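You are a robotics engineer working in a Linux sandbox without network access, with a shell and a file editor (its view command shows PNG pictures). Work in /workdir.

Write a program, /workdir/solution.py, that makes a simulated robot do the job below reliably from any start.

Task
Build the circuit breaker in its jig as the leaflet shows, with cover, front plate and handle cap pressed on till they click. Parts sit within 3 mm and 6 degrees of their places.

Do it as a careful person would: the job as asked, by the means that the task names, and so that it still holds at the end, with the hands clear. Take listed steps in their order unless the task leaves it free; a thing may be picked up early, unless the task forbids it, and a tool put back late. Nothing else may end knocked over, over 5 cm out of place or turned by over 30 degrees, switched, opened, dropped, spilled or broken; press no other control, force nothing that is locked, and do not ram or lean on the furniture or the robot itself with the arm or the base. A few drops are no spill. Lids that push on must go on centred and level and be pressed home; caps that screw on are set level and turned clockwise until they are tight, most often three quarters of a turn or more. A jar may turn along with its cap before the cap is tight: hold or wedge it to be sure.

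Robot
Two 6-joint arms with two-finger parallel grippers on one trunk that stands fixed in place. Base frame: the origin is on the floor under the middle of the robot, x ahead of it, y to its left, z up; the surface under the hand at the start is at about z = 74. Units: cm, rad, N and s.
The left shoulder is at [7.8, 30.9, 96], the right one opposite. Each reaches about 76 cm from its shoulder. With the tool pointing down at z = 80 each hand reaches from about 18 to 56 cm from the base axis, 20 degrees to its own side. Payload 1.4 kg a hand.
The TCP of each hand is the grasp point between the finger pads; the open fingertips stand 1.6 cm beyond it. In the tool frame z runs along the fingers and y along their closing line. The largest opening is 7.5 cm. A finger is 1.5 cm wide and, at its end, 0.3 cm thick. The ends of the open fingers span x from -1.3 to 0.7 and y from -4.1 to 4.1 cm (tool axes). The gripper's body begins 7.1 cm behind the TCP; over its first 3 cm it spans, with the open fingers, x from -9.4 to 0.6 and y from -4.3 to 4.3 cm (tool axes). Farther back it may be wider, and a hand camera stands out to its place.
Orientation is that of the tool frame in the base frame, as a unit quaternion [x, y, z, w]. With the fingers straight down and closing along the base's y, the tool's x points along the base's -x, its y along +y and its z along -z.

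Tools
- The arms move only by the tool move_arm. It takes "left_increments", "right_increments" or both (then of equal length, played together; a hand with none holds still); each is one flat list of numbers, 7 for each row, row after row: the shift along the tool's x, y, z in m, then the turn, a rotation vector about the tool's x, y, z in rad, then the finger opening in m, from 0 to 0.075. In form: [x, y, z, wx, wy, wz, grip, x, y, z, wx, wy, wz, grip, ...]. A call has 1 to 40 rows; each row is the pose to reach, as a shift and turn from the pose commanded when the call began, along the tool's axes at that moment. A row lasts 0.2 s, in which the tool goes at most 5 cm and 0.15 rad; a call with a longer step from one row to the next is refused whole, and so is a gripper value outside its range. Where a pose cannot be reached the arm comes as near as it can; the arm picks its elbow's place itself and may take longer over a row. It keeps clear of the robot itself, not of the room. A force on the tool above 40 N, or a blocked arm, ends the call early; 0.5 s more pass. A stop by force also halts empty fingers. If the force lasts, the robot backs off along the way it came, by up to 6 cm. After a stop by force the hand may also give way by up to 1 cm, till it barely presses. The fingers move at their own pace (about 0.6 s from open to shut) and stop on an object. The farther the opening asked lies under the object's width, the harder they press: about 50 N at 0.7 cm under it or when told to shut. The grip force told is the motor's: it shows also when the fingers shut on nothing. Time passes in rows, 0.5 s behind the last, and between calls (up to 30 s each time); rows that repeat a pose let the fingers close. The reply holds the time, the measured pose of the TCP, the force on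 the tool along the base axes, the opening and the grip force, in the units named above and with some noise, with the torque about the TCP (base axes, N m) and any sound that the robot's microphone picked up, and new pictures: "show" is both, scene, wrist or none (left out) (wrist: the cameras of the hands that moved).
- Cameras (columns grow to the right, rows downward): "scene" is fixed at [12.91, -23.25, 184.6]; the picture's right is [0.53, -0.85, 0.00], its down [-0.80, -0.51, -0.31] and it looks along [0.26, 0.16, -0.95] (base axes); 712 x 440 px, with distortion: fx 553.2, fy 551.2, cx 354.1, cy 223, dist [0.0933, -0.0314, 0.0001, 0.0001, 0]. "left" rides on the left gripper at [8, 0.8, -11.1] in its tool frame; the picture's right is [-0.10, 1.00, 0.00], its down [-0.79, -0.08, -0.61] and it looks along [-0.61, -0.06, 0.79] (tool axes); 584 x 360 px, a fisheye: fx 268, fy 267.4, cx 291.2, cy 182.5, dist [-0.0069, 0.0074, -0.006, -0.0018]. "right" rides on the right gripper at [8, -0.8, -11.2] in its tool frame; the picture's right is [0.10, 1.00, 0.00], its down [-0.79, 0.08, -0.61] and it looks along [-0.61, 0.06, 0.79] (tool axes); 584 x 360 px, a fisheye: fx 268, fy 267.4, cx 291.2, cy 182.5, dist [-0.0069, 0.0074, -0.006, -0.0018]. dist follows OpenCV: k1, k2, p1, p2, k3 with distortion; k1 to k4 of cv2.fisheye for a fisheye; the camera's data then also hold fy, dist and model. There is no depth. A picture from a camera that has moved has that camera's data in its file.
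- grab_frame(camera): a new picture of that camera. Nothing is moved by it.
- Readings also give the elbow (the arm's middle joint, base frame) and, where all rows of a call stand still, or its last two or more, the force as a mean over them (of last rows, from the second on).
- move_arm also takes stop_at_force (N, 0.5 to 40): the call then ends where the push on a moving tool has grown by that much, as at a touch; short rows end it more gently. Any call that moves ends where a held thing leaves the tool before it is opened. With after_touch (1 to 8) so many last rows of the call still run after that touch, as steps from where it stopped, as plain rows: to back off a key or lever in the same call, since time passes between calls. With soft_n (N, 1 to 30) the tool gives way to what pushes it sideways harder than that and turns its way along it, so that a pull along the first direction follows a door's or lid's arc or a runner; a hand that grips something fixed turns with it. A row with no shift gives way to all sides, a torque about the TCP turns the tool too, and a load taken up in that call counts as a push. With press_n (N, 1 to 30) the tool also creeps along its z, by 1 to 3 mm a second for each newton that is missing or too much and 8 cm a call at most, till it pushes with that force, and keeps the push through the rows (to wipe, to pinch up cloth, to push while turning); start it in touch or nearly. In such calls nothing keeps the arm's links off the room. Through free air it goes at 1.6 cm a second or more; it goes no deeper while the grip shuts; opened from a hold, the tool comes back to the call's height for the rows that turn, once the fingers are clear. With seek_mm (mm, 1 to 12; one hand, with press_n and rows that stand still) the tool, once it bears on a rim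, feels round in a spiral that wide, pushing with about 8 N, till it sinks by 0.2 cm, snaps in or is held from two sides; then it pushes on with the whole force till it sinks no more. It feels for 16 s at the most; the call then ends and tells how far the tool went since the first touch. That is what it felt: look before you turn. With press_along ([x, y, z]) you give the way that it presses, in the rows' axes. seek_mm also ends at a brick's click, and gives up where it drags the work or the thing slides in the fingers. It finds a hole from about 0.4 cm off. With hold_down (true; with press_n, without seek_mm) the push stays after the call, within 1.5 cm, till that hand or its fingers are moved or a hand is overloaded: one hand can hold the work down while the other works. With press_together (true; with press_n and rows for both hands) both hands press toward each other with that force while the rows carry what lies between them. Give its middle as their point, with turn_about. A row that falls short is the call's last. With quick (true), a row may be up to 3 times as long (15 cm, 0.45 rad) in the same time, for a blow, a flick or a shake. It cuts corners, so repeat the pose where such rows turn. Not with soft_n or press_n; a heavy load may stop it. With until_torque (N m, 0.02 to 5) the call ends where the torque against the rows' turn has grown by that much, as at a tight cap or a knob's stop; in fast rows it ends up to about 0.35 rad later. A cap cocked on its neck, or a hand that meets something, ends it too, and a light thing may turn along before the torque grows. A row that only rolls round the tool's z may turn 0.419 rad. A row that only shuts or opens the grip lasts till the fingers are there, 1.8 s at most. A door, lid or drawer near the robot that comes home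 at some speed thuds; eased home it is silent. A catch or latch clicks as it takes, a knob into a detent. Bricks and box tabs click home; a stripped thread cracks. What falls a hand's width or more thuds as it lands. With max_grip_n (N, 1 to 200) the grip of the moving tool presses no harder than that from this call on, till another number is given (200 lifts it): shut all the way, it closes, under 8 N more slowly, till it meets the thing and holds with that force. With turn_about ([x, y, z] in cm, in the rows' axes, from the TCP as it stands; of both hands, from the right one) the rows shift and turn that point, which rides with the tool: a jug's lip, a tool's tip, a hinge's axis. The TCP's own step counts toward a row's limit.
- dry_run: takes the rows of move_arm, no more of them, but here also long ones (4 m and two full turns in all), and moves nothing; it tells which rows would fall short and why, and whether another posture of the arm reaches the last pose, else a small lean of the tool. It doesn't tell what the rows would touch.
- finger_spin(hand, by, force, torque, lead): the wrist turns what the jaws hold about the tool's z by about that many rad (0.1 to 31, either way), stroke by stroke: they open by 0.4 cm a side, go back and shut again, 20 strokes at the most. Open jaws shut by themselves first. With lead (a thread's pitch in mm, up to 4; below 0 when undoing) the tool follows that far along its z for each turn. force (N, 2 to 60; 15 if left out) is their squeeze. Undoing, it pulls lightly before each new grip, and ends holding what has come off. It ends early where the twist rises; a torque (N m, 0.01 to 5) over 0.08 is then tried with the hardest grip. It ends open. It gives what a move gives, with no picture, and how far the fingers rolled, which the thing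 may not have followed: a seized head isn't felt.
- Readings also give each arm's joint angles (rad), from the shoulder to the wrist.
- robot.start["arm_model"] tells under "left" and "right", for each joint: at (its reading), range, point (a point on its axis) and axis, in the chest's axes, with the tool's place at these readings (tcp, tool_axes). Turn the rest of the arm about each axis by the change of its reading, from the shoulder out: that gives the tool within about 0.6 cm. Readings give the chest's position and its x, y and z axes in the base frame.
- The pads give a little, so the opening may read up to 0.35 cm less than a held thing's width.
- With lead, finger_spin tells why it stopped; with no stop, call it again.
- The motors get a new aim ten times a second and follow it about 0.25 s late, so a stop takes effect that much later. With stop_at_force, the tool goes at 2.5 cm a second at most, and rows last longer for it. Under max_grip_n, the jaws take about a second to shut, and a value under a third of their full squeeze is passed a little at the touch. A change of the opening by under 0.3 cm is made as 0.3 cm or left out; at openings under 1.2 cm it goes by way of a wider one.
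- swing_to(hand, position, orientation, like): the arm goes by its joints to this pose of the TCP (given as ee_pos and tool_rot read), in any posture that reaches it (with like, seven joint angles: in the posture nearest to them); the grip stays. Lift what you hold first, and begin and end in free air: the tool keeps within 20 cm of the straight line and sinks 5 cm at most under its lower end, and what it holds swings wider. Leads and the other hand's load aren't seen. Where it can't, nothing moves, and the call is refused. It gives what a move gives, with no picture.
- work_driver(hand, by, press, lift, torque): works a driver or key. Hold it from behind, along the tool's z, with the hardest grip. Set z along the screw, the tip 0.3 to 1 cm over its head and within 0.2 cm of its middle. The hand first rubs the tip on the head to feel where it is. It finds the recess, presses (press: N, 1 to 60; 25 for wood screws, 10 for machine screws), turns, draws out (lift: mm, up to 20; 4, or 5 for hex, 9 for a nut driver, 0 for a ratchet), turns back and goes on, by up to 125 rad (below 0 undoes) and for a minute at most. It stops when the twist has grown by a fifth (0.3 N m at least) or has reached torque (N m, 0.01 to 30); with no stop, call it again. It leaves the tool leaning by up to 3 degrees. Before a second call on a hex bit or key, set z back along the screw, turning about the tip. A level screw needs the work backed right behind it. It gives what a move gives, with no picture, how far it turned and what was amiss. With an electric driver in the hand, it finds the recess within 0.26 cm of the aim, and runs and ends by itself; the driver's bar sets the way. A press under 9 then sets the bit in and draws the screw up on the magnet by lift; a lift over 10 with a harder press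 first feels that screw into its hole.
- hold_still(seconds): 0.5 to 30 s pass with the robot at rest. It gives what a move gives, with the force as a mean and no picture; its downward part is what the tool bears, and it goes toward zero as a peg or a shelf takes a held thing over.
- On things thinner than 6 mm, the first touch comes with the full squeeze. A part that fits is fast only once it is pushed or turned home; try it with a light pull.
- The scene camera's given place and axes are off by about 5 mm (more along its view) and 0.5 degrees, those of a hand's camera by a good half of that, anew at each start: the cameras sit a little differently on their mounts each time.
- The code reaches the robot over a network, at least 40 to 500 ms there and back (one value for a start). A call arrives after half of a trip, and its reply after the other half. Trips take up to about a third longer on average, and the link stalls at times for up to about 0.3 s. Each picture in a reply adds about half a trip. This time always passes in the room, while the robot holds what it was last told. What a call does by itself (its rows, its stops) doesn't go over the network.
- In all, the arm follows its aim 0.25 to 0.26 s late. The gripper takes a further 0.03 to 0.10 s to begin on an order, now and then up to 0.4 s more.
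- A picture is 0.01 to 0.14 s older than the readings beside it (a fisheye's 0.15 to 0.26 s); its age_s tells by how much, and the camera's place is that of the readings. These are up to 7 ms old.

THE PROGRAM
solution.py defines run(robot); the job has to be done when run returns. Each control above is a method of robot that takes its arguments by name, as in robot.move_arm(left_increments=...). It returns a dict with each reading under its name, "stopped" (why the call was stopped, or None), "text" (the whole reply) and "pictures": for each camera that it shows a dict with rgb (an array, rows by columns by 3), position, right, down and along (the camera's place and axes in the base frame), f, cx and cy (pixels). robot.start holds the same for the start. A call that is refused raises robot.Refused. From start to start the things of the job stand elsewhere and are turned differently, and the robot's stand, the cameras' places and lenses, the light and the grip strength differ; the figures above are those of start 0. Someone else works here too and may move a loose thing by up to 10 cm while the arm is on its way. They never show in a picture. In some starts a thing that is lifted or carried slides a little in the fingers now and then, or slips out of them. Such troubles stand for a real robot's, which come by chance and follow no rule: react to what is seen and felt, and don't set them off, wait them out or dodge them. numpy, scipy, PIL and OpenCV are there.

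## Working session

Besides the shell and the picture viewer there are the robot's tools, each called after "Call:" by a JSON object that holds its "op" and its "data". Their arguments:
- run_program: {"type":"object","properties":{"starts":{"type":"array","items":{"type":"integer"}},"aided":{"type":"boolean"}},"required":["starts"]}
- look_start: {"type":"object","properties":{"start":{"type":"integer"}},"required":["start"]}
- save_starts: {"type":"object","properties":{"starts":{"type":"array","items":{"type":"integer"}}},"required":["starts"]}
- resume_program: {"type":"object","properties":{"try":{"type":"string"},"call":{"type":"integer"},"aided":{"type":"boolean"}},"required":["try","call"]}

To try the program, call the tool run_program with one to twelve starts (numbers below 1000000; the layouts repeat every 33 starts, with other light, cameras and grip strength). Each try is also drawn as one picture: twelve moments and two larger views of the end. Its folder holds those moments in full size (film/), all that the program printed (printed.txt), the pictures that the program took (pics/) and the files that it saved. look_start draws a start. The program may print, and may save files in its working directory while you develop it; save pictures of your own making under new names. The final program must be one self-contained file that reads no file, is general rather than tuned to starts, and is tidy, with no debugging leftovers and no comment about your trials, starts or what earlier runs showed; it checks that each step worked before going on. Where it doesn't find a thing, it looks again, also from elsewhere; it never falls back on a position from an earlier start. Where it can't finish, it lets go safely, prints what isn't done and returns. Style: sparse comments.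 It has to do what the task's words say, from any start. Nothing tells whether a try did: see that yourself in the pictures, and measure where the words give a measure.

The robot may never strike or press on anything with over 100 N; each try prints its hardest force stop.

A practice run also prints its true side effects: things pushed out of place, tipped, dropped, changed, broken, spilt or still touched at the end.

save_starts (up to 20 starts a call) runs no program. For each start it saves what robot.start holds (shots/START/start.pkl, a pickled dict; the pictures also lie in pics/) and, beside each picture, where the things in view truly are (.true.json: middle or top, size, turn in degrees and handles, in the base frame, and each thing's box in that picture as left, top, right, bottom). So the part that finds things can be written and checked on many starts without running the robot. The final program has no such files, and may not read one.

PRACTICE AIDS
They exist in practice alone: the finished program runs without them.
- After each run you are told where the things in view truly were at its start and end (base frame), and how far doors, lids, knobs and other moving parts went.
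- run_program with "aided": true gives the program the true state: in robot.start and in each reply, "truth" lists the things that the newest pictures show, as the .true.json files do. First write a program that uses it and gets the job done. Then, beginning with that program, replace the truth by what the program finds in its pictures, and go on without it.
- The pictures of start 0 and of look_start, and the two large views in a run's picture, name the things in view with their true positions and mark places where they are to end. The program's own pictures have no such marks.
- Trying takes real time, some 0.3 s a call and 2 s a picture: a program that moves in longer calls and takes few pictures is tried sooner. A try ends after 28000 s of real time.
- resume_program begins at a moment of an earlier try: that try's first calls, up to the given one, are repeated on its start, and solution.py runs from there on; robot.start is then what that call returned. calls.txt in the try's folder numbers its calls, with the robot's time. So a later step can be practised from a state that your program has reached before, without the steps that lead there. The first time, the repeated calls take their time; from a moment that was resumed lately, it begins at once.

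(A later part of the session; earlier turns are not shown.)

```bash
cd /workdir; cat src/h_world.py src/c_parts.py
```

```text
# ---------------------------------------------------------------- what stands where

ERRORS = np.r_[[0.05] * 6, [0.02] * 4, [1] * 3, [0.01] * 3, [0.04] * 3, [0.003] * 3]
STANDING = (0.3, 0.3, 0.12, 0.006, 0.006, 0.08)


@functools.lru_cache(40)
def hand(opening, paint='finger'):
    return Shape(finger_solids(opening, paint) + PALM)


class Thing:
    """A thing on the table, or one whose place is given in a host (the jig or the rack).

    sure: of its way round. astray: whether it may lie in any attitude. home: whether it sits in its host as it should;
    None while that is not known.
    """

    home, astray = True, False

    def __init__(self, kind, local, host=None, sure=False):
        self.kind, self.local, self.seat, self.host, self.sure = kind, local, local, host, sure or kind.twins is None

    @property
    def place(self):
        return self.host.place @ self.local if self.host else self.local

    @property
    def middle(self):
        return apply(self.place, self.kind.shape.centre)


class Sighting:
    """A thing's place as one picture gives it, with the weight that this has for the calibration."""

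    def __init__(self, view, thing, fit):
        self.arm, self.q, self.thing, self.back = view.arm, view.q, thing, inv(fit.place) @ view.place
        self.back[:3, 3] += (self.back[:3, 3] - fit.focus) * swell(thing.kind, apply(fit.place, fit.focus) - view.place[:3, 3])
        blur = np.linalg.inv(fit.info + np.diag([1, 1, 1, 25, 25, 25]))
        self.pull = blur @ fit.pull
        tool = adjoint(inv(fit.place) @ view.tool) * np.r_[[0.05] * 3, [0.002] * 3]
        size = thing.kind.shape.radius
        depth = np.r_[self.back[:3, 3] * max(0.03 / size, 0.011 * (thing.kind in SWELL)), 0, 0, 0]
        own = np.diag(np.r_[[0.02] * 3, [0.03 / size] * 3] ** 2)
        self.white = np.linalg.cholesky(np.linalg.inv(blur + tool @ tool.T + np.outer(depth, depth) + own)).T


def nudged(places, step):
    moved = shifted(places, (step[0], step[1], 0))
    moved[..., :3, :3] = rot(EZ * step[2]) @ places[..., :3, :3]
    return moved


class World:
    """The things on the table and the errors of the arms, both worked out from the hands' pictures."""

    def __init__(self, robot):
        self.arms = [Arm(robot, 'left'), Arm(robot, 'right')]
        self.things, self.sightings, self.doubts, self.inland = [], [], [], None

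    def all(self, kind):
        return [t for t in self.things if t.kind is kind]

    @property
    def jig(self):
        return self.all(JIG)[0]

    def other(self, arm):
        return self.arms[arm is self.arms[0]]

    def nearest_arms(self, point):
        return sorted(self.arms, key=lambda arm: norm(point - arm.chain.base))

    def loose(self):
        return [t for t in self.things if t.kind in ORDER and not t.host]

    def occupant(self, kind, seat):
        middle = apply(self.jig.place @ seat, kind.shape.centre)
        return next((t for t in self.all(kind) if t.host is self.jig and t.home and norm(t.middle - middle) < 1), None)

    def scene(self, view, skip=()):
        shapes = [(t.kind.shape, t.place) for t in self.things if t not in skip]
        shapes += [(t.kind.shape, view.tool @ t.place) for t in [view.held] if t and t not in skip]
        return shapes + view.beside + [(hand(round(view.opening, 1)), view.tool)]

    def case(self, view):
        """The scene with the jig first, and the cover as a piece of it once that is on."""
        covers = [t for t in self.all(COVER) if t.host and t.home]
        return [(CLOSED if covers else JIG.shape, self.jig.place)] + self.scene(view, [self.jig, *covers])

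    def relief(self, skip=()):
        return Relief([(STAND if t.kind is LEAFLET else t.kind.shape, t.place, 0.1 if t.kind is JIG or t.host else 0.3)
                       for t in self.things if t not in skip])

    def fit(self, view, thing, spread=STANDING, reaches=(4, 3, 2, 2), guess=None):
        shapes = [(thing.kind.shape, thing.place)] + self.scene(view, [thing])
        return Fit(view, shapes, spread, reaches, guess=guess)

    def move(self, thing, place):
        """Gives a thing a new place; its sightings so far keep the old one."""
        old = Thing(thing.kind, thing.place)
        for sighting in self.sightings:
            if sighting.thing is thing:
                sighting.thing = old
        thing.local = inv(thing.host.place) @ place if thing.host else place

    def solve(self, rounds=2):
        things = list({id(s.thing): s.thing for s in self.sightings}.values())
        size = 44 + 3 * len(things)
        stiff = np.r_[1 / ERRORS ** 2, 1 / ERRORS ** 2, np.full(size - 44, 0.01)]
        for _ in range(rounds):
            a, b = np.diag(stiff), -stiff * np.r_[self.arms[0].errors, self.arms[1].errors, np.zeros(size - 44)]
            for first, arm in zip((0, 22), self.arms):
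                mine = [s for s in self.sightings if s.arm is arm]
                if not mine:
                    continue
                q, back, pull, white, places = map(np.array, zip(*[(s.q, s.back, s.pull, s.white, s.thing.place) for s in mine]))
                loads, columns = arm.chain.loads(q), 44 + 3 * np.array([things.index(s.thing) for s in mine])

                def misses(errors, at):
                    eyes = arm.true(q, errors, loads) @ twist(errors[16:]) @ arm.mount
                    return np.einsum('nij,nj->ni', white, untwist(back @ inv(eyes) @ at) - pull)

                miss, slope = misses(arm.errors, places), np.zeros((len(mine), 6, size))
                for i, step in enumerate(np.eye(22) * 1e-5):
                    slope[:, :, first + i] = (misses(arm.errors + step, places) - miss) * 1e5
                for i, step in enumerate(np.eye(3) * 1e-5):
                    slope[np.arange(len(mine)), :, columns + i] = (misses(arm.errors, nudged(places, step)) - miss) * 1e5
                weight = (1 + (miss ** 2).sum(1) / 12) ** -0.5
                slope, miss = (slope * weight[:, None, None]).reshape(-1, size), (miss * weight[:, None]).ravel()
                a, b = a + slope.T @ slope, b - slope.T @ miss
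            step = np.linalg.solve(a, b)
            for first, arm in zip((0, 22), self.arms):
                arm.errors = arm.errors + step[first:first + 22]
            for thing, move in zip(things, step[44:].reshape(-1, 3)):
                thing.local = nudged(thing.local, move)

    # ------------------------------------------------------------ moving about

    def travel(self, arm, goal, grip=None, speed=4.0):
        self.park(self.other(arm))
        self.drive(arm, goal, grip, speed)

    def drive(self, arm, goal, grip=None, speed=4.0):
        for _ in range(3):
            path = route(arm, goal, self.relief())
            arm.follow(path, speed, grip)
            if min(norm((arm.tool - t)[:3, 3]) for t in (goal, arm.true(path[-1]))) < 2.5:
                return
        raise OutOfReach('the %s hand does not get where it should' % arm.side, goal[:3, 3])

    def park(self, arm):
        outward = 60 * np.sign(arm.chain.base[1])
        if abs(np.degrees(arm.q[0]) - outward) > 10:
            self.drive(arm, shifted(turn(EZ, outward) @ shifted(DOWN, (30, 0, 0)), (*arm.chain.base[:2], 98)))

    def viewpoint(self, arm, target, far, roll=0, lean=0, bearing=0):
        """A pose from which the hand's camera has a clear sight of the target."""
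        relief, (x, y, _) = self.relief(), target - arm.chain.base
        for back, more in itertools.product((0, 5, 10), (0, 10, -10, 20, -20, 30, 40)):
            t = turn(EZ, np.degrees(np.arctan2(y, x)) + bearing) @ turn(EY, -lean - more) @ DOWN @ turn(EZ, roll)
            t = shifted(t, target - apply(t, arm.mount[:3, 3] + (far + back) * np.array([-0.31, 0, 0.95])))
            if arm.room(t) > 0.1 and relief.air(arm, t) > 2.5:
                return t

    def look(self, arm, target, far, roll=0, lean=0, bearing=0):
        goal = self.viewpoint(arm, np.array(target, float), far, roll, lean, bearing)
        if goal is None:
            return []
        self.park(self.other(arm))
        with contextlib.suppress(OutOfReach):
            self.drive(arm, goal)
        if not arm.held and arm.grip < 4 and self.relief().gap(arm.tool, OPEN) > 1:
            arm.set_grip(OPEN)
        return [arm.picture()]


# ---------------------------------------------------------------- the kit
# Parts are given as they stand in the breaker: x away from the robot, y to the left, z from their foot.

TABLE, POLE = 74.0, 3.4
SLOTS = (-3.9, -1.3, 1.3, 3.9)
POLES = [(0, k * POLE, 0) for k in (-1, 0, 1)]


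def bolt(x, y, z):
    return [peg('steel', (x, y, z), 0.67, 0.08, sides=12), peg('hole', (x, y, z), 0.48, 0.54, sides=6)]


def lug(inner, outer):
    return [box('steel', inner, outer, -1, 1, 0.35, 3.2), peg('hole', ((inner + outer) / 2, 0, 3.3), 0.29, 0.02, sides=6),
            peg('hole', (outer - 0.01, 0, 1.4), 0.71, 0.02, axis=0, sides=10)]


def jig_solids():
    quarter = bolt(7.9, 7.3, 0.81) + [
        box('steel', 6.79, 9.11, 5.41, 6.12, 0.81, 2.04), box('steel', 8.41, 9.11, 3.89, 5.41, 0.81, 2.04),
        box('black', 0.7, 6.95, 1.6, 1.8, 1.31, 3.62), box('black', 7.03, 7.22, 1.21, 2.19, 1.31, 3.62),
        box('black', 7.22, 8.25, 1.21, 1.4, 1.31, 3.62), box('black', 7.22, 8.25, 2, 2.19, 1.31, 3.62),
        box('black', 2.2, 2.34, 4.62, 4.98, 1.31, 3.62), box('black', 8, 8.25, 2.19, 4.98, 0.81, 1.92)]
    half = [box('black', -8.25, 8.25, 4.98, 5.25, 0.81, 3.62), box('black', -0.7, 0.7, 1.6, 1.8, 1.31, 2.36)]
    for x in (-6.19, -2.83, 3.22, 6.18):
        half += [box('black', x - 0.07, x + 0.07, y0, y1, 1.31, 3.62) for y0, y1 in ((1.24, 2.16), (4.64, 4.98))]
    return (mirrored(mirrored(quarter, 0) + half) + mirrored([box('black', 8, 8.25, -1.21, 1.21, 0.81, 1.92)], 0)
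            + spread([patch('board', -5.61, -3.4, -0.81, 0.81, 1.31)], POLES)
            + [box('board', -9.46, 9.46, -8.32, 8.32, 0, 0.81), box('black', -8.24, 8.24, -5.24, 5.24, 0.81, 1.31),
               box('black', 2.09, 2.31, -4.98, 4.98, 1.31, 1.8)])


def cover_solids():
    half = [box('white', -1.57, 1.57, 4.58, 5.26, 0.95, 3.73), box('white', -1.57, 1.57, 0.8, 2.26, 0.95, 3.73),
            box('grey', -1.57, 1.57, 2.26, 4.58, 2.3, 2.5), box('black', -1.2, 1.2, 0.8, 1.68, 3.73, 5.23)]
    end = [box('white', 1.57, 6.31, -5.26, 5.26, 0.95, 3.73), box('black', 1.2, 1.78, -1.68, 1.68, 3.73, 5.23)]
    vents = [patch('hole', x - 0.12, x + 0.12, -1.09, 1.09, 3.73) for x in (3.8, 4.4, 5, 5.6)]
    tabs = mirrored(mirrored([box('white', 1.35, 2.1, 4.65, 4.9, 0, 0.95)], 0))
    return (mirrored(half) + mirrored(end, 0) + spread(vents, POLES) + tabs
            + [patch('orange', -5.81, -3.31, 1.01, 4.41, 3.73)])


class Kind:
    """What a thing looks like, where it belongs and how it may be held.

    seats: places in the jig. holds: (closing axes, reluctance, bounds of the block that is held).
    gates: (height over the seat at which it meets a guide, play along x, play along y). drop: how far it may slide in
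    by itself. host: the part that it goes onto. twins: (axis, angles) of the turns after which it looks much the same.
    """

    def __init__(self, name, solids, marker, count=1, seats=(), holds=(), gates=(), drop=0.0, turns=(0,), host=None,
                 clicks=False, twins=None, label=None):
        self.name, self.shape, self.marker, self.count = name, Shape(solids), PAINTS.index(marker), count
        self.seats = [pose(s[:3]) @ turn(EZ, s[3] if len(s) > 3 else 0) for s in seats]
        self.holds, self.gates, self.drop, self.host, self.clicks, self.label = holds, np.array(gates), drop, host, clicks, label
        self.turns, middle = [turn(EZ, a) for a in turns], pose(self.shape.centre)
        self.twins = twins and np.array([middle @ turn(twins[0], a) @ inv(middle) for a in twins[1]])
        bounds = np.array([(v.min(0), v.max(0)) for v in self.shape.solids])
        bulk = np.ptp(bounds, axis=1).prod(1)
        self.balance = bulk @ bounds.mean(1) / bulk.sum()
        faces = np.unique(ConvexHull(self.shape.points).equations.round(4), axis=0)
        heights = -faces[:, :3] @ self.balance - faces[:, 3]
        stable = (heights[:, None] * (faces[:, :3] @ faces[:, :3].T) <= heights + 1e-3).all(1)
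        self.rests = [np.eye(4)]
        for face in faces[stable & (heights < 1.5 * self.balance[2])]:
            if all(rest[2, :3] @ face[:3] > -0.95 for rest in self.rests):
                axis = np.cross(EZ, face[:3]) if face[2] < 0.999 else EY
                self.rests.append(pose((0, 0, -face[3]), rot(axis / norm(axis) * np.arccos(-face[2]))))


JIG = Kind('jig', jig_solids(), 'board')
RACK_SOLIDS = [box('navy', -6.5, 6.5, -2.2, 2.2, 0, 0.5)] + mirrored(bolt(5.67, 0, 0.5), 0) + spread(
    mirrored([box('navy', 0.24, 0.55, -1.6, 1.6, 0.5, 2)], 0), [(x, 0, 0) for x in SLOTS])
RACK = Kind('rack', RACK_SOLIDS, 'navy', seats=[(x, 0, 0.5, 90) for x in SLOTS])
FULL_RACK = Kind('rack', RACK_SOLIDS + [box('grey', x - 0.14, x + 0.14, -2.75, 2.75, 0.5, 6.1) for x in SLOTS], 'navy')
CONTACT = Kind('fixed contact', lug(1.27, 2.75) + [
    box('copper', -2.75, 2.75, -1.01, 1.01, 0, 0.35), box('steel', -2.47, -1.85, -0.37, 0.37, 0.35, 0.51)],
    'copper', 3, [(5.16, y, 1.31) for y in (0, POLE, -POLE)],
    [('xyz', 0, 1.27, 2.75, -1, 1, 0, 3.2)], [(2.31, 0.6, 0.22), (0.55, 0.1, 0.12)], drop=0.1)
SPLITTER = Kind('splitter pack', mirrored([
    box('red', -1.29, 1.29, 1.29, 1.51, 0, 3.95), box('steel', -1.12, -0.02, 0.65, 1.29, 3.8, 3.9),
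    box('stack', -1.12, -0.02, 0.65, 1.29, 0.2, 3.8)]) + [
    box('red', 1.2, 1.29, -1.29, 1.29, 0, 3.75), box('steel', -0.02, 1.26, -1.29, 1.29, 3.8, 3.9),
    box('stack', -0.02, 1.2, -1.29, 1.29, 0.2, 3.8)],
    'red', 3, [(4.7, y, 1.8) for y in (0, POLE, -POLE)],
    [('yz', 0, -1.29, 1.29, -1.51, 1.51, 0, 3.95), ('x', 0.2, -1.29, 1.29, 0.65, 1.51, 0, 3.9),
     ('x', 0.2, -1.29, 1.29, -1.51, -0.65, 0, 3.9)], [(1.82, 0.11, 0.11)], drop=1.15)
TRIP = Kind('trip unit', lug(-0.97, -2.45) + mirrored([box('brown', -0.53, 2.45, 1.3, 1.51, 0, 4.25)]) + [
    box('steel', -0.36, 2.45, -1.3, 1.3, 4.1, 4.25), peg('blue', (1.36, 0, 4.25), 0.53, 0.06, sides=10),
    box('brown', 2.25, 2.45, -1.3, 1.3, 0, 1.15), box('brown', -0.53, 2.25, -1.3, 1.3, 0, 0.3),
    box('copper', -2.45, -0.53, -1, 1, 0, 0.35),
    box('hole', -0.2, 2.2, -1.3, 1.3, 0.35, 4.1), box('stack', 2.2, 2.3, -0.8, 0.8, 1.15, 4.1)],
    'brown', 3, [(-5.46, y, 1.31) for y in (0, POLE, -POLE)],
    [('yz', 0, -0.53, 2.45, -1.51, 1.51, 0, 4.25), ('x', 0.5, -0.53, 2.45, -1.51, 1.51, 0, 4.25),
     ('y', 0.3, -2.45, -0.97, -1, 1, 0, 3.2)], [(2.31, 0.12, 0.11), (0.55, 0.12, 0.12)], drop=1.3)
CROSSBAR = Kind('contact crossbar', spread([
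    box('cream', -2.65, -0.67, -1.08, 1.08, 0, 2.5), patch('copper', -2.36, -0.67, -0.34, 0.34, 2.5),
    box('copper', -0.67, 2.64, -0.4, 0.4, 0.45, 1.17)], POLES) + [box('cream', -2.27, -1.05, -4.88, 4.88, 0.1, 1.32)],
    'cream', 1, [(1.66, 0, 2.28)],
    [('xyz', 0, -2.65, -0.67, y - 1.08, y + 1.08, 0, 2.5) for _, y, _ in POLES] + [('y', 4, -0.67, 2.64, -0.4, 0.4, 0.2, 1.5)],
    [(3, 0.38, 0.2), (1.24, 0.1, 0.1)], drop=0.4)
TOGGLE = Kind('toggle mechanism', mirrored([
    box('mirror', -2.14, -0.4, 1.21, 1.48, 0, 4.55), box('mirror', 0.96, 2.14, 1.21, 1.48, 0, 4.55),
    box('mirror', -0.4, 0.96, 1.21, 1.48, 2.3, 4.55), box('hole', -1.7, 1.82, 0.41, 1.21, 3.8, 4.54)]) + [
    box('mirror', 0, 0.52, -0.39, 0.39, 4.55, 7.45), box('steel', -2.07, 2.04, -0.4, 0.4, 4.25, 4.56),
    box('brass', -2.04, -1.74, -1.21, 1.21, 4, 4.3), box('brass', 1.8, 2.1, -1.21, 1.21, 4, 4.3)],
    'hole', 1, [(-0.28, 0, 1.31)], [('y', 0, -2.14, 2.14, -1.48, 1.48, 2.3, 4.55), ('xy', 1, 0, 0.52, -0.39, 0.39, 4.55, 7.45)],
    [(4.25, 0.55, 0.5), (3.47, 1, 0.13), (2.3, 0.1, 0.11)], drop=0.4, twins=(EZ, (0, 180)))
COVER = Kind('cover', cover_solids(), 'orange', 1, [(0, 0, 2.67)],
             [(axis, reluctance, -1.78, 1.78, -1.68, 1.68, 3.73, 5.23) for axis, reluctance in (('x', 0), ('y', 1.5))],
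             [(2.15, 0.12, 0.13), (0.97, 0.09, 0.09)], clicks=True)
CLOSED = Shape(jig_solids() + spread(cover_solids(), [COVER.seats[0][:3, 3]]))
TERMINALS = [peg('brass', (x, y, 2.15), 0.22, 0.03, sides=6) for x in (-1.02, 1.02) for y in (-0.6, 0, 0.6)]
ALARM, SHUNT = (
    Kind(name, [box(paint, -1.5, 1.5, -1.1, 1.1, 0, 2.15)] + TERMINALS, paint, 1, [(0, y, 5.17)],
         [('xyz', 0, -1.5, 1.5, -1.1, 1.1, 0, 2.15)], [(1.23, 0.09, 0.09)], drop=0.6, host=COVER, twins=(EZ, (0, 180)), label=label)
    for name, paint, y, label in (('alarm switch', 'yellow', 3.42, ('AL', 1.15)), ('shunt release', 'blue', -3.42, ('SHT', 1.5))))
PLATE = Kind('front plate', mirrored([
    box('slate', -2.7, 2.7, 1.8, 5.03, 1.17, 1.37), box('slate', -2.7, 2.7, 4.83, 5.03, 0, 1.17)]) + mirrored([
    box('slate', 2.5, 2.7, -4.83, 4.83, 0, 1.17), box('slate', 1.88, 2.7, -1.8, 1.8, 1.17, 1.37)], 0) + [
    patch('orange', -2.68, -2.07, -4.9, 4.9, 1.37)],
    'orange', 1, [(0, 0, 6.4)], [('x', 0, -2.7, 2.7, -5.03, 5.03, 0, 1.37)], [(0.95, 0.5, 0.25), (0.4, 0.1, 0.1)],
    host=COVER, clicks=True)
CAP = Kind('handle cap', [box('red', -0.65, 0.65, -1.09, 1.09, 0, 2.18)], 'red', 1, [(-0.02, 0, 7.9)],
           [('xyz', 0, -0.65, 0.65, -1.09, 1.09, 0, 2.18)], [(0.86, 0.08, 0.08)], turns=(0, 180), host=TOGGLE, clicks=True,
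           twins=(EX, (0, 90, 180, 270)))
BARRIER = Kind('phase barrier', [box('grey', -2.75, -1.96, -0.25, 0.25, 0, 5.6), box('grey', -1.96, 2.75, -0.14, 0.14, 0, 5.6)],
               'grey', 4, [(10.03, -1.7, 1.31), (10.03, 1.7, 1.31), (-10.03, 1.7, 1.31, 180), (-10.03, -1.7, 1.31, 180)],
               [('y', 0, -1.96, 2.75, -0.14, 0.14, 0, 5.6)], [(2.31, 0.12, 0.08)], twins=(EY, (0, 90, 180, 270)))
SQUARE = Shape([box('grey', -2.75, 2.75, -0.16, 0.16, 0, 5.6)], plain=True)
CAPSIZE = pose(2 * BARRIER.shape.centre * EZ) @ turn(EX, 180)
LEAFLET = Kind('leaflet', [('paper', apply(turn(EY, -60), box('paper', 0, 29.7, -21, 21, -0.3, 0)[1]))], 'paper')
STAND = Shape([box('paper', x, 19, -21, 21, 0, min(1.73 * x + 1, 26)) for x in np.arange(0, 15, 0.5)], step=99)
ORDER = [CONTACT, SPLITTER, TRIP, CROSSBAR, TOGGLE, COVER, ALARM, SHUNT, PLATE, CAP, BARRIER]
SWELL = dict(zip(ORDER + [RACK], [(-2, 22), (-5, 11), (0, -14), (14, 14), (14, 9), (5, 6), (-10, -3), (-5, -7), (0, 0), (15, 24),
                                  (10, 10), (10, 10)]))


def swell(kind, sight):
    """How much larger than it is a thing shows along that line of sight; SWELL has it in thousandths, from the side and from above."""
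    return np.interp(abs(sight[2]) / norm(sight), (0.35, 0.85), SWELL.get(kind, (0, 0))) / 1000


SECTIONS = np.array([(-6.1, 0.48, -6.92, 0.34, 2.48), (-4.73, 0.51, -5.78, 0.26, 2.44),  # z, both x, both y of a finger
                     (-0.61, 0.59, -2.34, 0.02, 0.66), (1.63, 0.63, -0.47, 0, 0.31)])


def finger_at(z):
    return [np.interp(z, SECTIONS[:, 0], column) for column in SECTIONS.T[1:]]


def finger_solids(opening, paint):
    rings = [[(x, opening / 2 + y, s[0]) for x in s[1:3] for y in s[3:]] for s in SECTIONS]
    return mirrored([(paint, np.array(a + b)) for a, b in zip(rings, rings[1:])])


PALM = [box('finger', -9.4, 0.8, -5, 5, -10, -6.1), box('finger', -7.6, -1.2, -3.2, 3.2, -26, -10)]
```

```bash
cd /workdir; cat src/k_close.py
```

```text
# ---------------------------------------------------------------- close looks

def line_of_sight(view, fit):
    sight = apply(fit.place, fit.focus) - view.place[:3, 3]
    return sight / norm(sight)


def levelled(view, fit, thing, doubt=0.04):
    """How far to move a fit along its line of sight towards the thing's height: a part's size tells its distance poorly."""
    focus, sight = apply(fit.place, fit.focus), line_of_sight(view, fit)
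    back = norm(focus - view.place[:3, 3]) * swell(thing.kind, sight)
    rise = apply(thing.place, fit.focus)[2] - focus[2] - back * sight[2]
    return sight * (back + rise * sight[2] / (sight[2] ** 2 + doubt + (tilt(view.tool @ DOWN) / 45) ** 2))


def sight(world, view, thing, place, reach):
    """The thing near that place, as a close picture shows it: (score, fit)."""
    shape, hidden = thing.kind.shape, world.scene(view, [thing])
    middle = pose(apply(place, shape.centre))
    poses = [middle @ turn(EZ, a) @ inv(middle) @ place for a in (0, -10, 10, -20, 20)[:1 if thing.kind is RACK else 5]]
    likeness, guess = search(view, shape, poses, reach, hidden)[0]
    fit = Fit(view, [(shape, place)] + hidden, (2, 2, 0.25, 0.004, 0.004, 0.3), (6, 4, 3, 2, 2, 2), guess=guess)
    say('   sight %.2f+%.2f' % (likeness, fit.score), (fit.place - place)[:3, 3], '%.1f' % heading(fit.place @ inv(place)))
    return likeness + fit.score, fit


def confirm(world, view, thing):
    """Corrects the place of a part, and the calibration for this posture, from a close picture. A barrier goes by its slot."""
    thing = thing.host or thing
    fallen = tilt(thing.place) > 5 and thing.kind is not CAP
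    if thing.kind is not JIG:
        score, fit = sight(world, view, thing, thing.place, 0.5 if thing.kind is RACK else 1.5)
        if score < (0.7 if fallen or thing.kind in (TOGGLE, RACK) else 1.0):
            raise Trouble('the %s is not where it was' % thing.kind.name, thing.middle)
        place = shifted(fit.place, levelled(view, fit, thing))
        world.move(thing, shifted(place, EZ * (thing.place - place)[2, 3]))
        if fit.score < 0.6 or fallen:
            return
        world.sightings.append(Sighting(view, thing, fit))
    fit = Fit(view, world.case(view), (0.6, 0.6, 0.4, 0.008, 0.008, 0.02), (8, 6, 4, 3, 2, 2))
    if fit.score > 0.65 and fit.seen > 150:
        world.sightings.append(Sighting(view, world.jig, fit))
    before, place = view.tool, thing.place  # dev
    world.solve()
    view.arm.locate(view)
    say('   solved', (view.tool - before)[:3, 3], (thing.place - place)[:3, 3])


def intruder(world, view, point, radius, own=None):
    """Whether something that is not known stands near a point."""
    spots = [spot for spot in blobs(world, [view], 3.5) if norm((spot - point)[:2]) < radius]
    return any(not own or cv2.pointPolygonTest(footprint(own), tuple(spot[:2]), True) < -1 for spot in spots)


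def lettering(view, kind, place):
    """How well the top of a part matches its label, read upright."""
    text, width = kind.label
    ink = cv2.putText(np.zeros((120, 300), np.uint8), text, (20, 90), cv2.FONT_HERSHEY_SIMPLEX, 3, 255, 13)
    x, y, w, h = cv2.boundingRect(ink)
    ink = cv2.resize(ink[y:y + h, x:x + w], (int(width / 0.04), 15), interpolation=cv2.INTER_AREA)
    ink = cv2.GaussianBlur(np.pad(ink, 3).astype(np.float32), (0, 0), 1.2)
    x, y = np.meshgrid(np.arange(0.6, -0.61, -0.04), np.arange(1, -1.01, -0.04), indexing='ij')
    top = np.stack([x, y, 0 * x + kind.shape.hi[2]], -1)
    seen = view.sample(view.pixels(apply(place, top)).reshape(*x.shape, 2))[..., 0]
    return np.abs(cv2.matchTemplate(seen, ink, cv2.TM_CCOEFF_NORMED)).max()


def ridge(profile):
    return profile - np.maximum(np.minimum.accumulate(profile), np.minimum.accumulate(profile[::-1])[::-1])


def cap_signs(world, view, thing):
    """How much a picture speaks for each way round of the cap: its top has a white line, its foot the socket."""
    x, y = np.meshgrid(np.linspace(-0.5, 0.5, 21), np.linspace(-0.75, 0.75, 11), indexing='ij')
    eye, signs = view.place[:3, 3], np.zeros(4)
    for k, place in enumerate(thing.place @ CAP.twins):
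        points = apply(place, np.c_[x.ravel(), y.ravel(), np.full(x.size, CAP.shape.hi[2])])
        far = np.linalg.norm(points - eye, axis=1)
        rays = (points - eye) / far[:, None]
        facing = -rays.mean(0) @ place[:3, 2]
        if facing > 0.3 and (cast(world.scene(view, [thing]), eye, rays)[0] < far).mean() < 0.1:
            red, green, _ = np.moveaxis(view.sample(view.pixels(points).reshape(*x.shape, 2)), -1, 0)
            pale, middle = green[:, 1:-1].mean(1) / (red[:, 1:-1].mean(1) + 1), red[7:14].mean(0)
            hollow = 1 - middle[4:7].mean() / (min(middle[:2].mean(), middle[-2:].mean()) + 1)
            if ridge(pale).max() > 0.15:
                signs[k] += 2.5
            elif hollow > 0.11:
                signs[k - 2] += min(7 * hollow, 2.5)
            elif facing > 0.45:
                signs[[k, k - 2]] -= 0.5
    return signs


def spine_step(world, view, thing, place):
    """How much a picture speaks for a barrier lying that way round: the step of its spine shows as a thin line."""
    x, z = np.meshgrid(np.arange(-2.56, -1.3, 0.04), np.arange(0.5, 5.2, 0.2))
    eye = view.place[:3, 3]
    ahead = apply(inv(place), eye) - (-1.96, 0, 2.8)
    points = apply(place, np.stack([x, 0 * x + 0.14 * np.sign(ahead[1]), z], -1)).reshape(-1, 3)
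    far, uv = np.linalg.norm(points - eye, axis=1), view.pixels(points)
    clear = view.inside(uv) & (cast(world.scene(view, [thing]), eye, (points - eye) / far[:, None])[0] > far)
    rows = clear.reshape(x.shape).all(1)
    if rows.sum() < 6 or ahead[0] < 0.2 * norm(ahead) or abs(ahead[1]) < 0.3 * norm(ahead):
        return 0
    light = np.median(np.log(view.sample(uv.reshape(*x.shape, 2)).sum(2)[rows] + 30), 0)
    return np.clip(max(ridge(light)[6:-8].max(), ridge(-light)[6:-8].max()) / 0.04 - 1, -0.5, 1.5)


def top_edge(view, place):
    """How thick the top of a standing barrier shows at its one end, in the middle and at its other end."""
    x, y = np.meshgrid(np.linspace(-2.6, 2.6, 53), np.linspace(-0.46, 0.46, 47), indexing='ij')
    light = view.sample(view.pixels(apply(place, np.stack([x, y, 0 * x + 5.6], -1))).reshape(*x.shape, 2))[..., ::2].sum(2)
    slopes = [np.gradient(zone.mean(0)) for zone in (light[:5], light[12:-12], light[-5:])]
    return np.array([(slope[23:].argmin() + 23 - slope[:23].argmax()) * 0.02 for slope in slopes])


def flattened(kind, place):
    """The nearest place in which the part rests on the table."""
    rest = kind.rests[rest_of(kind, place)]
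    level = turn(EZ, heading(place @ inv(rest))) @ rest
    return shifted(level, (apply(place, kind.balance) - apply(level, kind.balance)) * (1, 1, 0) + EZ * TABLE)


def find_spine(world, views, thing):
    """The place of a stray barrier, with its spine where the pictures show it."""
    facing, level = thing.place[:3, 1], max(thing.place @ BARRIER.twins, key=lambda t: t[2, 2])
    places = [free_fit(world, [view], BARRIER, level, (0.4, 0.4, 0.2, 0.03, 0.03, 0.03), [thing]).place for view in views]
    evidence = np.sum([[spine_step(world, view, thing, way) for way in place @ BARRIER.twins] for view, place in zip(views, places)], 0)
    say('   spine', evidence)
    if level[2, 2] > 0.8:
        thick = np.median([top_edge(view, place) for view, place in zip(views, places)], 0) - 0.3
        evidence = np.maximum(evidence, 0) / 2 + thick @ np.array([(20, 6, -6, 0), (-14, 14, -14, 0), (-6, 6, 20, 0)]) - (2, 3, 2, 0)
        say('   top', thick, evidence)
    place = level @ BARRIER.twins[evidence.argmax()]
    return max(place, place @ CAPSIZE, key=lambda t: t[:3, 1] @ facing + 2 * t[2, 2])


def examine_stray(world, thing):
    """Finds anew, from near by, how a part lies that may have fallen or be propped on something."""
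    kind, middle, views = thing.kind, thing.middle, []
    for arm, bearing in itertools.product(world.nearest_arms(middle), (0, 45, -45, 90, -90, 130, -130)):
        if len(views) < 5:
            views += clearest(world, world.look(arm, middle, 17, 0, 20, bearing), middle, 2, [thing])
    world.things.remove(thing)
    relief, options = world.relief(world.all(RACK) + world.all(BARRIER)), []
    for fit in sorted(stray_fits(world, views, kind, np.r_[middle[:2], TABLE], 5), key=lambda f: -f.score * f.seen):
        flat = flattened(kind, fit.place)
        place = flat if kind is not BARRIER and np.abs(apply(flat - fit.place, kind.shape.points)[:, 2]).max() < 0.5 else fit.place
        if len(options) < 6 and plausible(world, relief, kind, place) and not any(alike(kind, place, t, 0.5, 0.2) for _, t in options):
            options.append((2 * fit.score if kind is BARRIER else judge(world, Thing(kind, place), views, 0.4)[0], place))
    if kind is not BARRIER:
        options.append((judge(world, thing, views, 0.6)[0] + 0.1 if views else 1, thing.place))
    say('   astray', kind.name, *['%.2f %s %s |' % (s, apply(t, kind.shape.centre), t[2, :3]) for s, t in options])
    score, place = max(options[:1] if kind is BARRIER else options, key=lambda option: option[0], default=(0, None))
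    if score < 0.8:
        raise Trouble('the %s is not where it was' % kind.name, middle)
    world.things.append(thing)
    world.move(thing, as_before(kind, place, thing.place))
    if kind is BARRIER:
        thing.local = find_spine(world, views, thing)
    thing.astray, thing.sure = False, kind is BARRIER or kind.twins is None


def examine(world, thing):
    """Settles which way round a part stands that looks much the same when turned."""
    kind, evidence = thing.kind, np.zeros(len(thing.kind.twins))
    for arm, bearing in itertools.product(world.nearest_arms(thing.middle), (0, 90, -90, 45, -45, 130, -130)):
        views = world.look(arm, thing.middle, 16, 0, 25 if kind is CAP else 10, bearing)
        for view in clearest(world, views, thing.middle, kind.shape.radius, [thing]):
            if kind is TOGGLE:
                scores = np.array([sight(world, view, thing, way, 1.5)[0] for way in thing.place @ kind.twins])
                if scores.max() < 0.65:
                    raise Trouble('the %s is not where it was' % kind.name, thing.middle)
                evidence += 8 * scores
                continue
            confirm(world, view, thing)
            if kind is CAP:
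                evidence += cap_signs(world, view, thing)
            else:
                evidence += [10 * lettering(view, kind, way) for way in thing.place @ kind.twins]
        say('   examine', kind.name, evidence)
        if np.diff(np.sort(evidence))[-1] > 1:
            break
    world.move(thing, thing.place @ kind.twins[evidence.argmax()])
    thing.sure = True


def look_again(world, spot, sought):
    """Forgets the loose parts round a spot that are no longer there, and finds them anew."""
    spot, views = np.r_[spot[:2], TABLE], []
    for arm, (far, lean, bearing) in itertools.product(world.nearest_arms(spot), ((30, 0, 0), (26, 10, 60), (26, 10, -60))):
        if len(views) < 3:
            views += world.look(arm, spot, far, 0, lean, bearing)
    spots = [spot]
    for thing in [t for t in world.things if t.kind in ORDER and t.host is not world.jig and (t.kind is sought or not t.host)]:
        seeing = clearest(world, views, thing.middle, thing.kind.shape.radius, [thing])[:3]
        if seeing and norm(thing.middle - spot) < 18:
            score, fits = judge(world, thing, seeing, 1.0)
            say('   still there?', thing.kind.name, thing.middle, '%.2f' % score, np.array([fit.score for fit in fits]))
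            if max(fit.score for fit in fits) < 0.4 if thing.host else score < 1.0 or norm((thing.middle - spot)[:2]) < 1:
                world.things.remove(thing)
                spots += [thing.middle] * (norm((thing.middle - spot)[:2]) > 4)
    detect_missing(world, views, spots, sought)


def look_everywhere(world, sought):
    """Looks over the whole table for what is missing, from other places each time."""
    views = [view for arm in world.arms for spot in SURVEY[arm.side]
             for view in world.look(arm, np.r_[spot + DICE.uniform(-5, 5, 2), TABLE], 28, DICE.uniform(-40, 40))]
    views += [view for arm in world.arms for view in world.look(arm, world.jig.middle, 26, 0, 15, DICE.uniform(-60, 60))]
    detect_missing(world, views, [world.jig.middle + EX * x for x in (-5, 5)], sought)


def texture(view):
    detail = np.log(view.rgb + 15)
    detail -= cv2.GaussianBlur(detail, (0, 0), 2.5)
    return detail / np.sqrt(cv2.GaussianBlur((detail ** 2).sum(2), (0, 0), 4) + 0.002)[..., None]


class Held(Thing):
    """A part in the fingers; its place is given in the tool's frame.

    vague, deep: how much less sure that is than after a plain grip, all round and along the camera's line of sight.
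    """

    def __init__(self, world, arm, thing, guess):
        super().__init__(thing.kind, guess)
        self.width, self.troubles, ahead = arm.opening, 0, apply(guess, thing.kind.shape.centre) - arm.eye[:3, 3]
        self.vague, self.deep = 1, 2.5 if thing.kind is BARRIER else 1 + (tilt(arm.tool @ DOWN) / 40) ** 2
        self.bias, self.sight = ahead * swell(thing.kind, arm.tool[:3, :3] @ ahead), ahead / norm(ahead)
        if thing.kind is not BARRIER:
            view = arm.picture()
            fit = self.fit(world, view, (0.4, 0.05, 0.3, 0.003, 0.006, 0.006), view.tool)
            self.bias = levelled(view, fit, thing, 0.35) @ view.tool[:3, :3]
            change = untwist(inv(guess) @ shifted(inv(view.tool) @ fit.place, self.bias))
            self.local = guess @ twist(change * np.clip(fit.score / 0.3 - 1, 0, 1))
            self.remember(view, fit)
            off = untwist(self.local @ inv(guess))  # dev
            say('   held %.2f' % fit.score, off[:3], np.degrees(off[3:]), 'bias %.2f' % self.bias[2])

    def shown(self, view):
        return self.kind.shape, view.tool @ shifted(self.local, -self.bias)

    def fit(self, world, view, spread, frame, guess=None):
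        return Fit(view, [self.shown(view)] + world.scene(view, [self]), spread, (8, 6, 4, 3, 2, 2), frame, guess)

    def remember(self, view, fit):
        window = np.stack(np.meshgrid(np.arange(120, 460), np.arange(60, 330)), -1)
        which = cast([self.shown(view), (hand(round(view.opening, 1)), view.tool)], view.place[:3, 3], view.rays(window))[3]
        part, fingers = (cv2.dilate(np.float32(which == k).reshape(window.shape[:2]), np.ones((n, n))) for k, n in ((0, 3), (1, 5)))
        self.mask = part * (1 - fingers)
        self.look = texture(view)[60:330, 120:460] * self.mask[..., None]
        self.score, self.sight = fit.score, line_of_sight(view, fit) @ view.tool[:3, :3]

    def still(self, view):
        """Whether the part shows on the very pixels that it did."""
        now = texture(view)[35:355, 114:466]
        scale = (self.look ** 2).sum() * cv2.matchTemplate((now ** 2).sum(2), self.mask, cv2.TM_CCORR)
        match = cv2.matchTemplate(now, self.look, cv2.TM_CCORR) / np.sqrt(np.maximum(scale, 1e-6))
        say('   still %.2f of %.2f' % (match[24:27, 5:8].max(), match.max()))
        return match[24:27, 5:8].max() >= max(match.max(), 0.35)

    def slid(self, world, view):
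        """Whether the part has slid in the fingers; if so, its place follows."""
        if self.kind is BARRIER or self.still(view):
            return False
        shape, across = self.kind.shape, np.cross(view.tool[:3, 1], EZ)
        upright = pose(view.tool[:3, 3], np.c_[across / norm(across), view.tool[:3, 1], np.cross(across / norm(across), view.tool[:3, 1])])
        fit = self.fit(world, view, (0.1, 0.03, 0.4, 0.003, 0.02, 0.006), upright)
        if fit.score < 0.75 * self.score:
            poses = [view.tool @ turn(EY, a) @ self.local for a in (0, -10, 10, -20, 20, -35, 35)]
            others = [self.fit(world, view, (1, 0.03, 1, 0.003, 0.5, 0.006), upright, guess)
                      for _, guess in search(view, shape, poses, 1.5, world.scene(view, [self]))[:3]]
            fit = max([fit] + [other for other in others if other.score > fit.score + 0.15], key=lambda f: f.score)
        seen = shifted(inv(view.tool) @ fit.place, self.bias)
        moved = np.sqrt((np.cross(apply(seen, shape.marks) - apply(self.local, shape.marks), self.sight) ** 2).sum(1).mean())
        off = untwist(seen @ inv(self.local))  # dev
        say('   hand %.2f' % fit.score, off[:3], np.degrees(off[3:]), 'moved %.2f' % moved)
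        if fit.score < 0.4 or moved < 0.1:
            return False
        self.local, self.vague = seen, 1.6
        self.remember(view, fit)
        return True


def side_viewpoint(world, arm, tool, goal):
    """From where the other hand sees a place in the jig from the side, well clear of this one."""
    other, point = world.other(arm), apply(world.jig.place @ goal, EZ * 5)
    (x, y, _), way = point - other.chain.base, -EY * np.sign(other.chain.base[1])
    across, taken = 90 * way[1] - np.degrees(np.arctan2(y, x)), cKDTree(apply(tool, HAND_POINTS))
    for far, lean, share in itertools.product((26, 31, 36, 41), (35, 25), (0.7, 0.4, 1, 0.2)):
        t = world.viewpoint(other, point, far, 0, lean, across * share)
        if t is not None and extent(t[None], other.grip, way) + extent(tool[None], arm.grip, -way) < 0:
            if taken.query(apply(t, np.vstack([HAND_POINTS, finger_points(other.grip)])))[0].min() > 8:
                return t


def side_view(world, arm, goal):
    """The other hand's picture of a place in the jig, if it gets one."""
    other, viewpoint = world.other(arm), side_viewpoint(world, arm, arm.tool, goal)
    if viewpoint is None:
        world.park(other)
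        return None
    if norm((other.tool - viewpoint)[:3, 3]) > 2:
        world.drive(other, viewpoint)
    view = other.picture()
    view.beside = [(hand(round(arm.opening, 1)), arm.tool)]
    return view


def find_square(view, place, hidden, reach, angles, cell=0.05):
    """A barrier shows as a plain square, whatever lies behind it. Gives (score, its shift and turn in its own plane)."""
    shape, eye, slack, found = BARRIER.shape, view.place[:3, 3], int(reach / cell), []
    middle = place @ pose(shape.centre)
    face = 0.14 * np.sign(apply(inv(middle), eye)[1])
    wide, high = np.rint(np.ptp(shape.points, axis=0)[::2] / cell).astype(int) + 1
    x, z = np.meshgrid(*[(np.arange(n + 2 * slack) - (n - 1) / 2 - slack) * cell for n in (wide, high)])
    sides, ends, inner = np.zeros((3, high, wide), np.float32)
    sides[:, [0, -1]], ends[[0, -1]], inner[5:-5, 5:-5] = 1, 1, -0.06
    for angle in np.radians(angles):
        points = apply(middle @ twist(np.r_[0, face, 0, 0, angle, 0]), np.stack([x, 0 * x, z], -1))
        rays = (points - eye)[::4, ::4]
        far = np.linalg.norm(rays, axis=2)
        clear = cast(hidden, eye, (rays / far[..., None]).reshape(-1, 3))[0].reshape(far.shape) > far - 0.1
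        clear = cv2.resize(cv2.erode(clear.astype(np.float32), np.ones((5, 5))), x.shape[::-1])
        if not (clear[np.hypot(x, z) < 2] > 0.5).any():
            continue
        seen = np.log(view.sample(view.pixels(points).reshape(*x.shape, 2)) + 15)
        dz, dx = (np.linalg.norm(d, axis=2) / cell for d in np.gradient(seen, axis=(0, 1)))
        unlike = np.linalg.norm(seen - np.median(seen[(np.hypot(x, z) < 2) & (clear > 0.5)], axis=0), axis=2)
        total = sum(cv2.matchTemplate(np.float32(np.tanh(m) * clear), t, cv2.TM_CCORR)
                    for m, t in ((dx / 0.8, sides), (dz / 0.8, ends), (np.maximum(unlike / 0.2 - 1, 0), inner)))
        row, col = np.unravel_index(total.argmax(), total.shape)
        length = ((sides + ends) * clear[row:row + high, col:col + wide]).sum()
        shift = rot(EY * angle) @ (np.array([col - slack, 0, row - slack]) * cell)
        found.append((total.max(), total.max() / max(length, 100), np.r_[shift, 0, angle, 0]))
    return max(found, key=lambda f: f[0], default=(0, 0, np.zeros(6)))[1:]


def measure_held(world, arm, view, goal, seat, least):
    """Corrects the place of a part in the fingers by how the side view shows it over its seat. Gives whether it has."""
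    held, middle = arm.held, pose(arm.held.kind.shape.centre)
    place, hidden = find_seat(world, view, held.kind, goal) @ inv(seat) @ arm.tool @ held.place, world.scene(view)
    if held.kind is BARRIER:
        score, change = find_square(view, place, hidden, 0.8, np.arange(-6, 6.1, 0.5))
        if score < 0.5 or np.abs(change[[0, 2, 4]] / (0.8, 0.8, 0.1)).max() > 0.9:
            change = find_square(view, place, hidden, 2.2, np.arange(-36, 37, 2), 0.1)[1]
            score, more = find_square(view, place @ middle @ twist(change) @ inv(middle), hidden, 0.3, np.arange(-2, 2.1, 0.5))
            change = untwist(twist(change) @ twist(more))
    else:
        fit = Fit(view, [(held.kind.shape, place)] + hidden, (0.4, 0.1, 0.2, 0.003, 0.02, 0.006), (8, 6, 4, 3, 2, 2))
        score, change = fit.score - 0.1, untwist(inv(place @ middle) @ fit.place @ middle) * (1, 0, 0.5, 0, 1, 0)
    say('   side %.2f' % score, change[:3], np.degrees(change[3:]))
    if score < 0.45 or norm(change * (1, 1, 0.5, 0, 2.8, 0)) < least:
        return False
    held.local, held.deep = held.local @ middle @ twist(change) @ inv(middle), 0.6
    held.bias = held.bias + held.local[:3, :3] @ change[:3]
    return True


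def barrier_sits(world, view, thing):
    seat = find_seat(world, view, BARRIER, thing.local)
    score, off = find_square(view, seat, world.scene(view, [thing]), 1.2, np.arange(-12, 12.1))
    say('   side sits %.2f' % score, off[:3], np.degrees(off[3:]))
    return score > 0.3 and norm(off[:3]) < 0.35 and abs(off[4]) < 0.1


def find_seat(world, view, kind, goal):
    """Where the picture puts a place in the jig."""
    jig, reaches, shapes = world.jig, (6, 4, 3, 2, 2, 2), world.case(view)
    frame = pose((jig.place @ goal)[:3, 3])
    fit = Fit(view, shapes, (0.3, 0.3, 0.2, 0.004, 0.004, 0.008), reaches, frame)
    for step in (0.5, 1, 1.5):
        if fit.score < 0.66 - step / 8 and fit.seen > 80:
            fit = max([fit] + [Fit(view, shapes, (0.6, 0.6, 0.3, 0.006, 0.006, 0.012), reaches, frame, shifted(jig.place, step * d))
                               for d in (EX, -EX, EY, -EY)], key=lambda f: f.score * (f.seen > 80))
    if fit.score > 0.65 and fit.seen > 80:
        world.sightings.append(Sighting(view, jig, fit))
    place = fit.place if fit.score > 0.4 and fit.seen > 40 else jig.place
    off = untwist(inv(goal) @ inv(jig.place) @ fit.place @ goal)  # dev
    say('   jig %.2f %d' % (fit.score, fit.seen), off[:3], np.degrees(off[3:]))
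    for host in world.all(kind.host):
        shapes = [(host.kind.shape, place @ host.local)] + world.scene(view, [host])
        fit = Fit(view, shapes, (0.06, 0.06, 0.002, 0.0002, 0.0002, 0.01), reaches[2:])
        off = untwist(inv(place @ host.kind.seats[0]) @ fit.place)  # dev
        say('   host %.2f %d' % (fit.score, fit.seen), off[:3], np.degrees(off[3:]))
        place = (fit.place if fit.score > 0.4 else place @ host.local) @ inv(host.kind.seats[0])
    return place @ goal


def whereabouts(world, views, thing):
    """Whether these pictures together show a part in its seat, and where in the jig, if at all. No more are taken than needed."""
    shape, middle, place, weight, pull = thing.kind.shape, pose(thing.kind.shape.centre), None, 0, 0
    play = np.diag([0.1, 0.1, 0.06, *[0.035 if thing.kind is BARRIER else 0.012] * 2, 0.03]) ** 2
    least = 0.57 if thing.kind is SPLITTER else 0.45  # back to front, half of its edges still fit
    for view in views:
        seat, hidden = find_seat(world, view, thing.kind, thing.seat), world.scene(view, [thing])
        fit = Fit(view, [(shape, seat)] + hidden, (0.3, 0.3, 0.3, 0.05, 0.05, 0.05), (8, 6, 4, 3, 2, 2))
        if fit.score < least and fit.seen > 20:
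            poses = [seat @ middle @ turn(axis, a) @ inv(middle) for axis in (EX, EY, EZ) for a in (-16, -6, 6, 16)]
            fits = [Fit(view, [(shape, seat)] + hidden, (1, 1, 1, 0.2, 0.2, 0.2), (6, 4, 3, 2, 2, 2), guess=guess)
                    for _, guess in search(view, shape, poses, 2.5, known=hidden)[:3]]
            fit = max([fit] + [f for f in fits if f.seen > 20 and norm(apply(f.place - seat, shape.centre)[:2]) < 2], key=lambda f: f.score)
        say('   sits %.2f %d' % (fit.score, fit.seen))
        if fit.score > least:
            sighting, to_middle = Sighting(view, thing, fit), adjoint(inv(middle))
            sure = np.linalg.inv(to_middle @ np.linalg.inv(sighting.white.T @ sighting.white) @ to_middle.T + play / 2)
            weight, pull = weight + sure, pull + sure @ to_middle @ (untwist(inv(seat) @ view.place @ inv(sighting.back)) + sighting.pull)
            off = np.linalg.solve(weight, pull)
            misfit = off @ np.linalg.solve(np.linalg.inv(weight) + play / 2, off)
            say('   off', off[:3], np.degrees(off[3:]), 'misfit %.1f' % misfit)
            if misfit < 12:
                return True, thing.seat @ twist(np.clip(off, -0.12, 0.12) * (1, 1, 0, 0, 0, 1))
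            place = thing.seat @ middle @ twist(off) @ inv(middle)
    return place is not None and norm(off[:3]) < 0.2 and norm(off[3:]) < 0.07, place


def views_round(world, arms, thing):
    for arm, bearing in itertools.product(arms, (0, 70, -70)):
        views = world.look(arm, thing.middle, 20, 0, 20, bearing)
        yield from clearest(world, views, thing.middle + EZ * thing.kind.shape.centre[2], 1, [thing])


def sits(world, arm, thing):
    """The whereabouts of a part that this hand has let go, as seen from over it or else from farther off."""
    side = thing.kind is BARRIER and side_view(world, arm, thing.local)
    if side and barrier_sits(world, side, thing):
        return True, thing.local
    return whereabouts(world, itertools.chain([] if side else [arm.picture()], views_round(world, [arm], thing)), thing)


def recheck(world, thing):
    """Finds out whether a part is home or lies near its seat; if it is not to be seen there, it is forgotten."""
    home, place = whereabouts(world, views_round(world, world.nearest_arms(thing.middle), thing), thing)
    if place is None:
        world.things.remove(thing)
        raise Trouble('the %s is not in its place' % thing.kind.name, thing.middle)
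    thing.home, thing.astray, thing.local = home and not thing.kind.clicks, not home and thing.kind is not BARRIER, place


def check_neighbours(world, arm):
    """Casts doubt on the parts that were fitted before and no longer show where they should."""
    view = arm.latest
    jig = find_seat(world, view, JIG, np.eye(4))
    for thing in [t for t in world.things[:-1] if t.host is world.jig]:
        fit = Fit(view, [(thing.kind.shape, jig @ thing.local)] + world.scene(view, [thing]),
                  (0.1, 0.1, 0.03, 0.003, 0.003, 0.02), (4, 3, 2, 2))
        if fit.seen > 60 and fit.score < 0.3:
            say('   GONE?', thing.kind.name, thing.local[:3, 3], '%.2f %d' % (fit.score, fit.seen))
            thing.home = None
```

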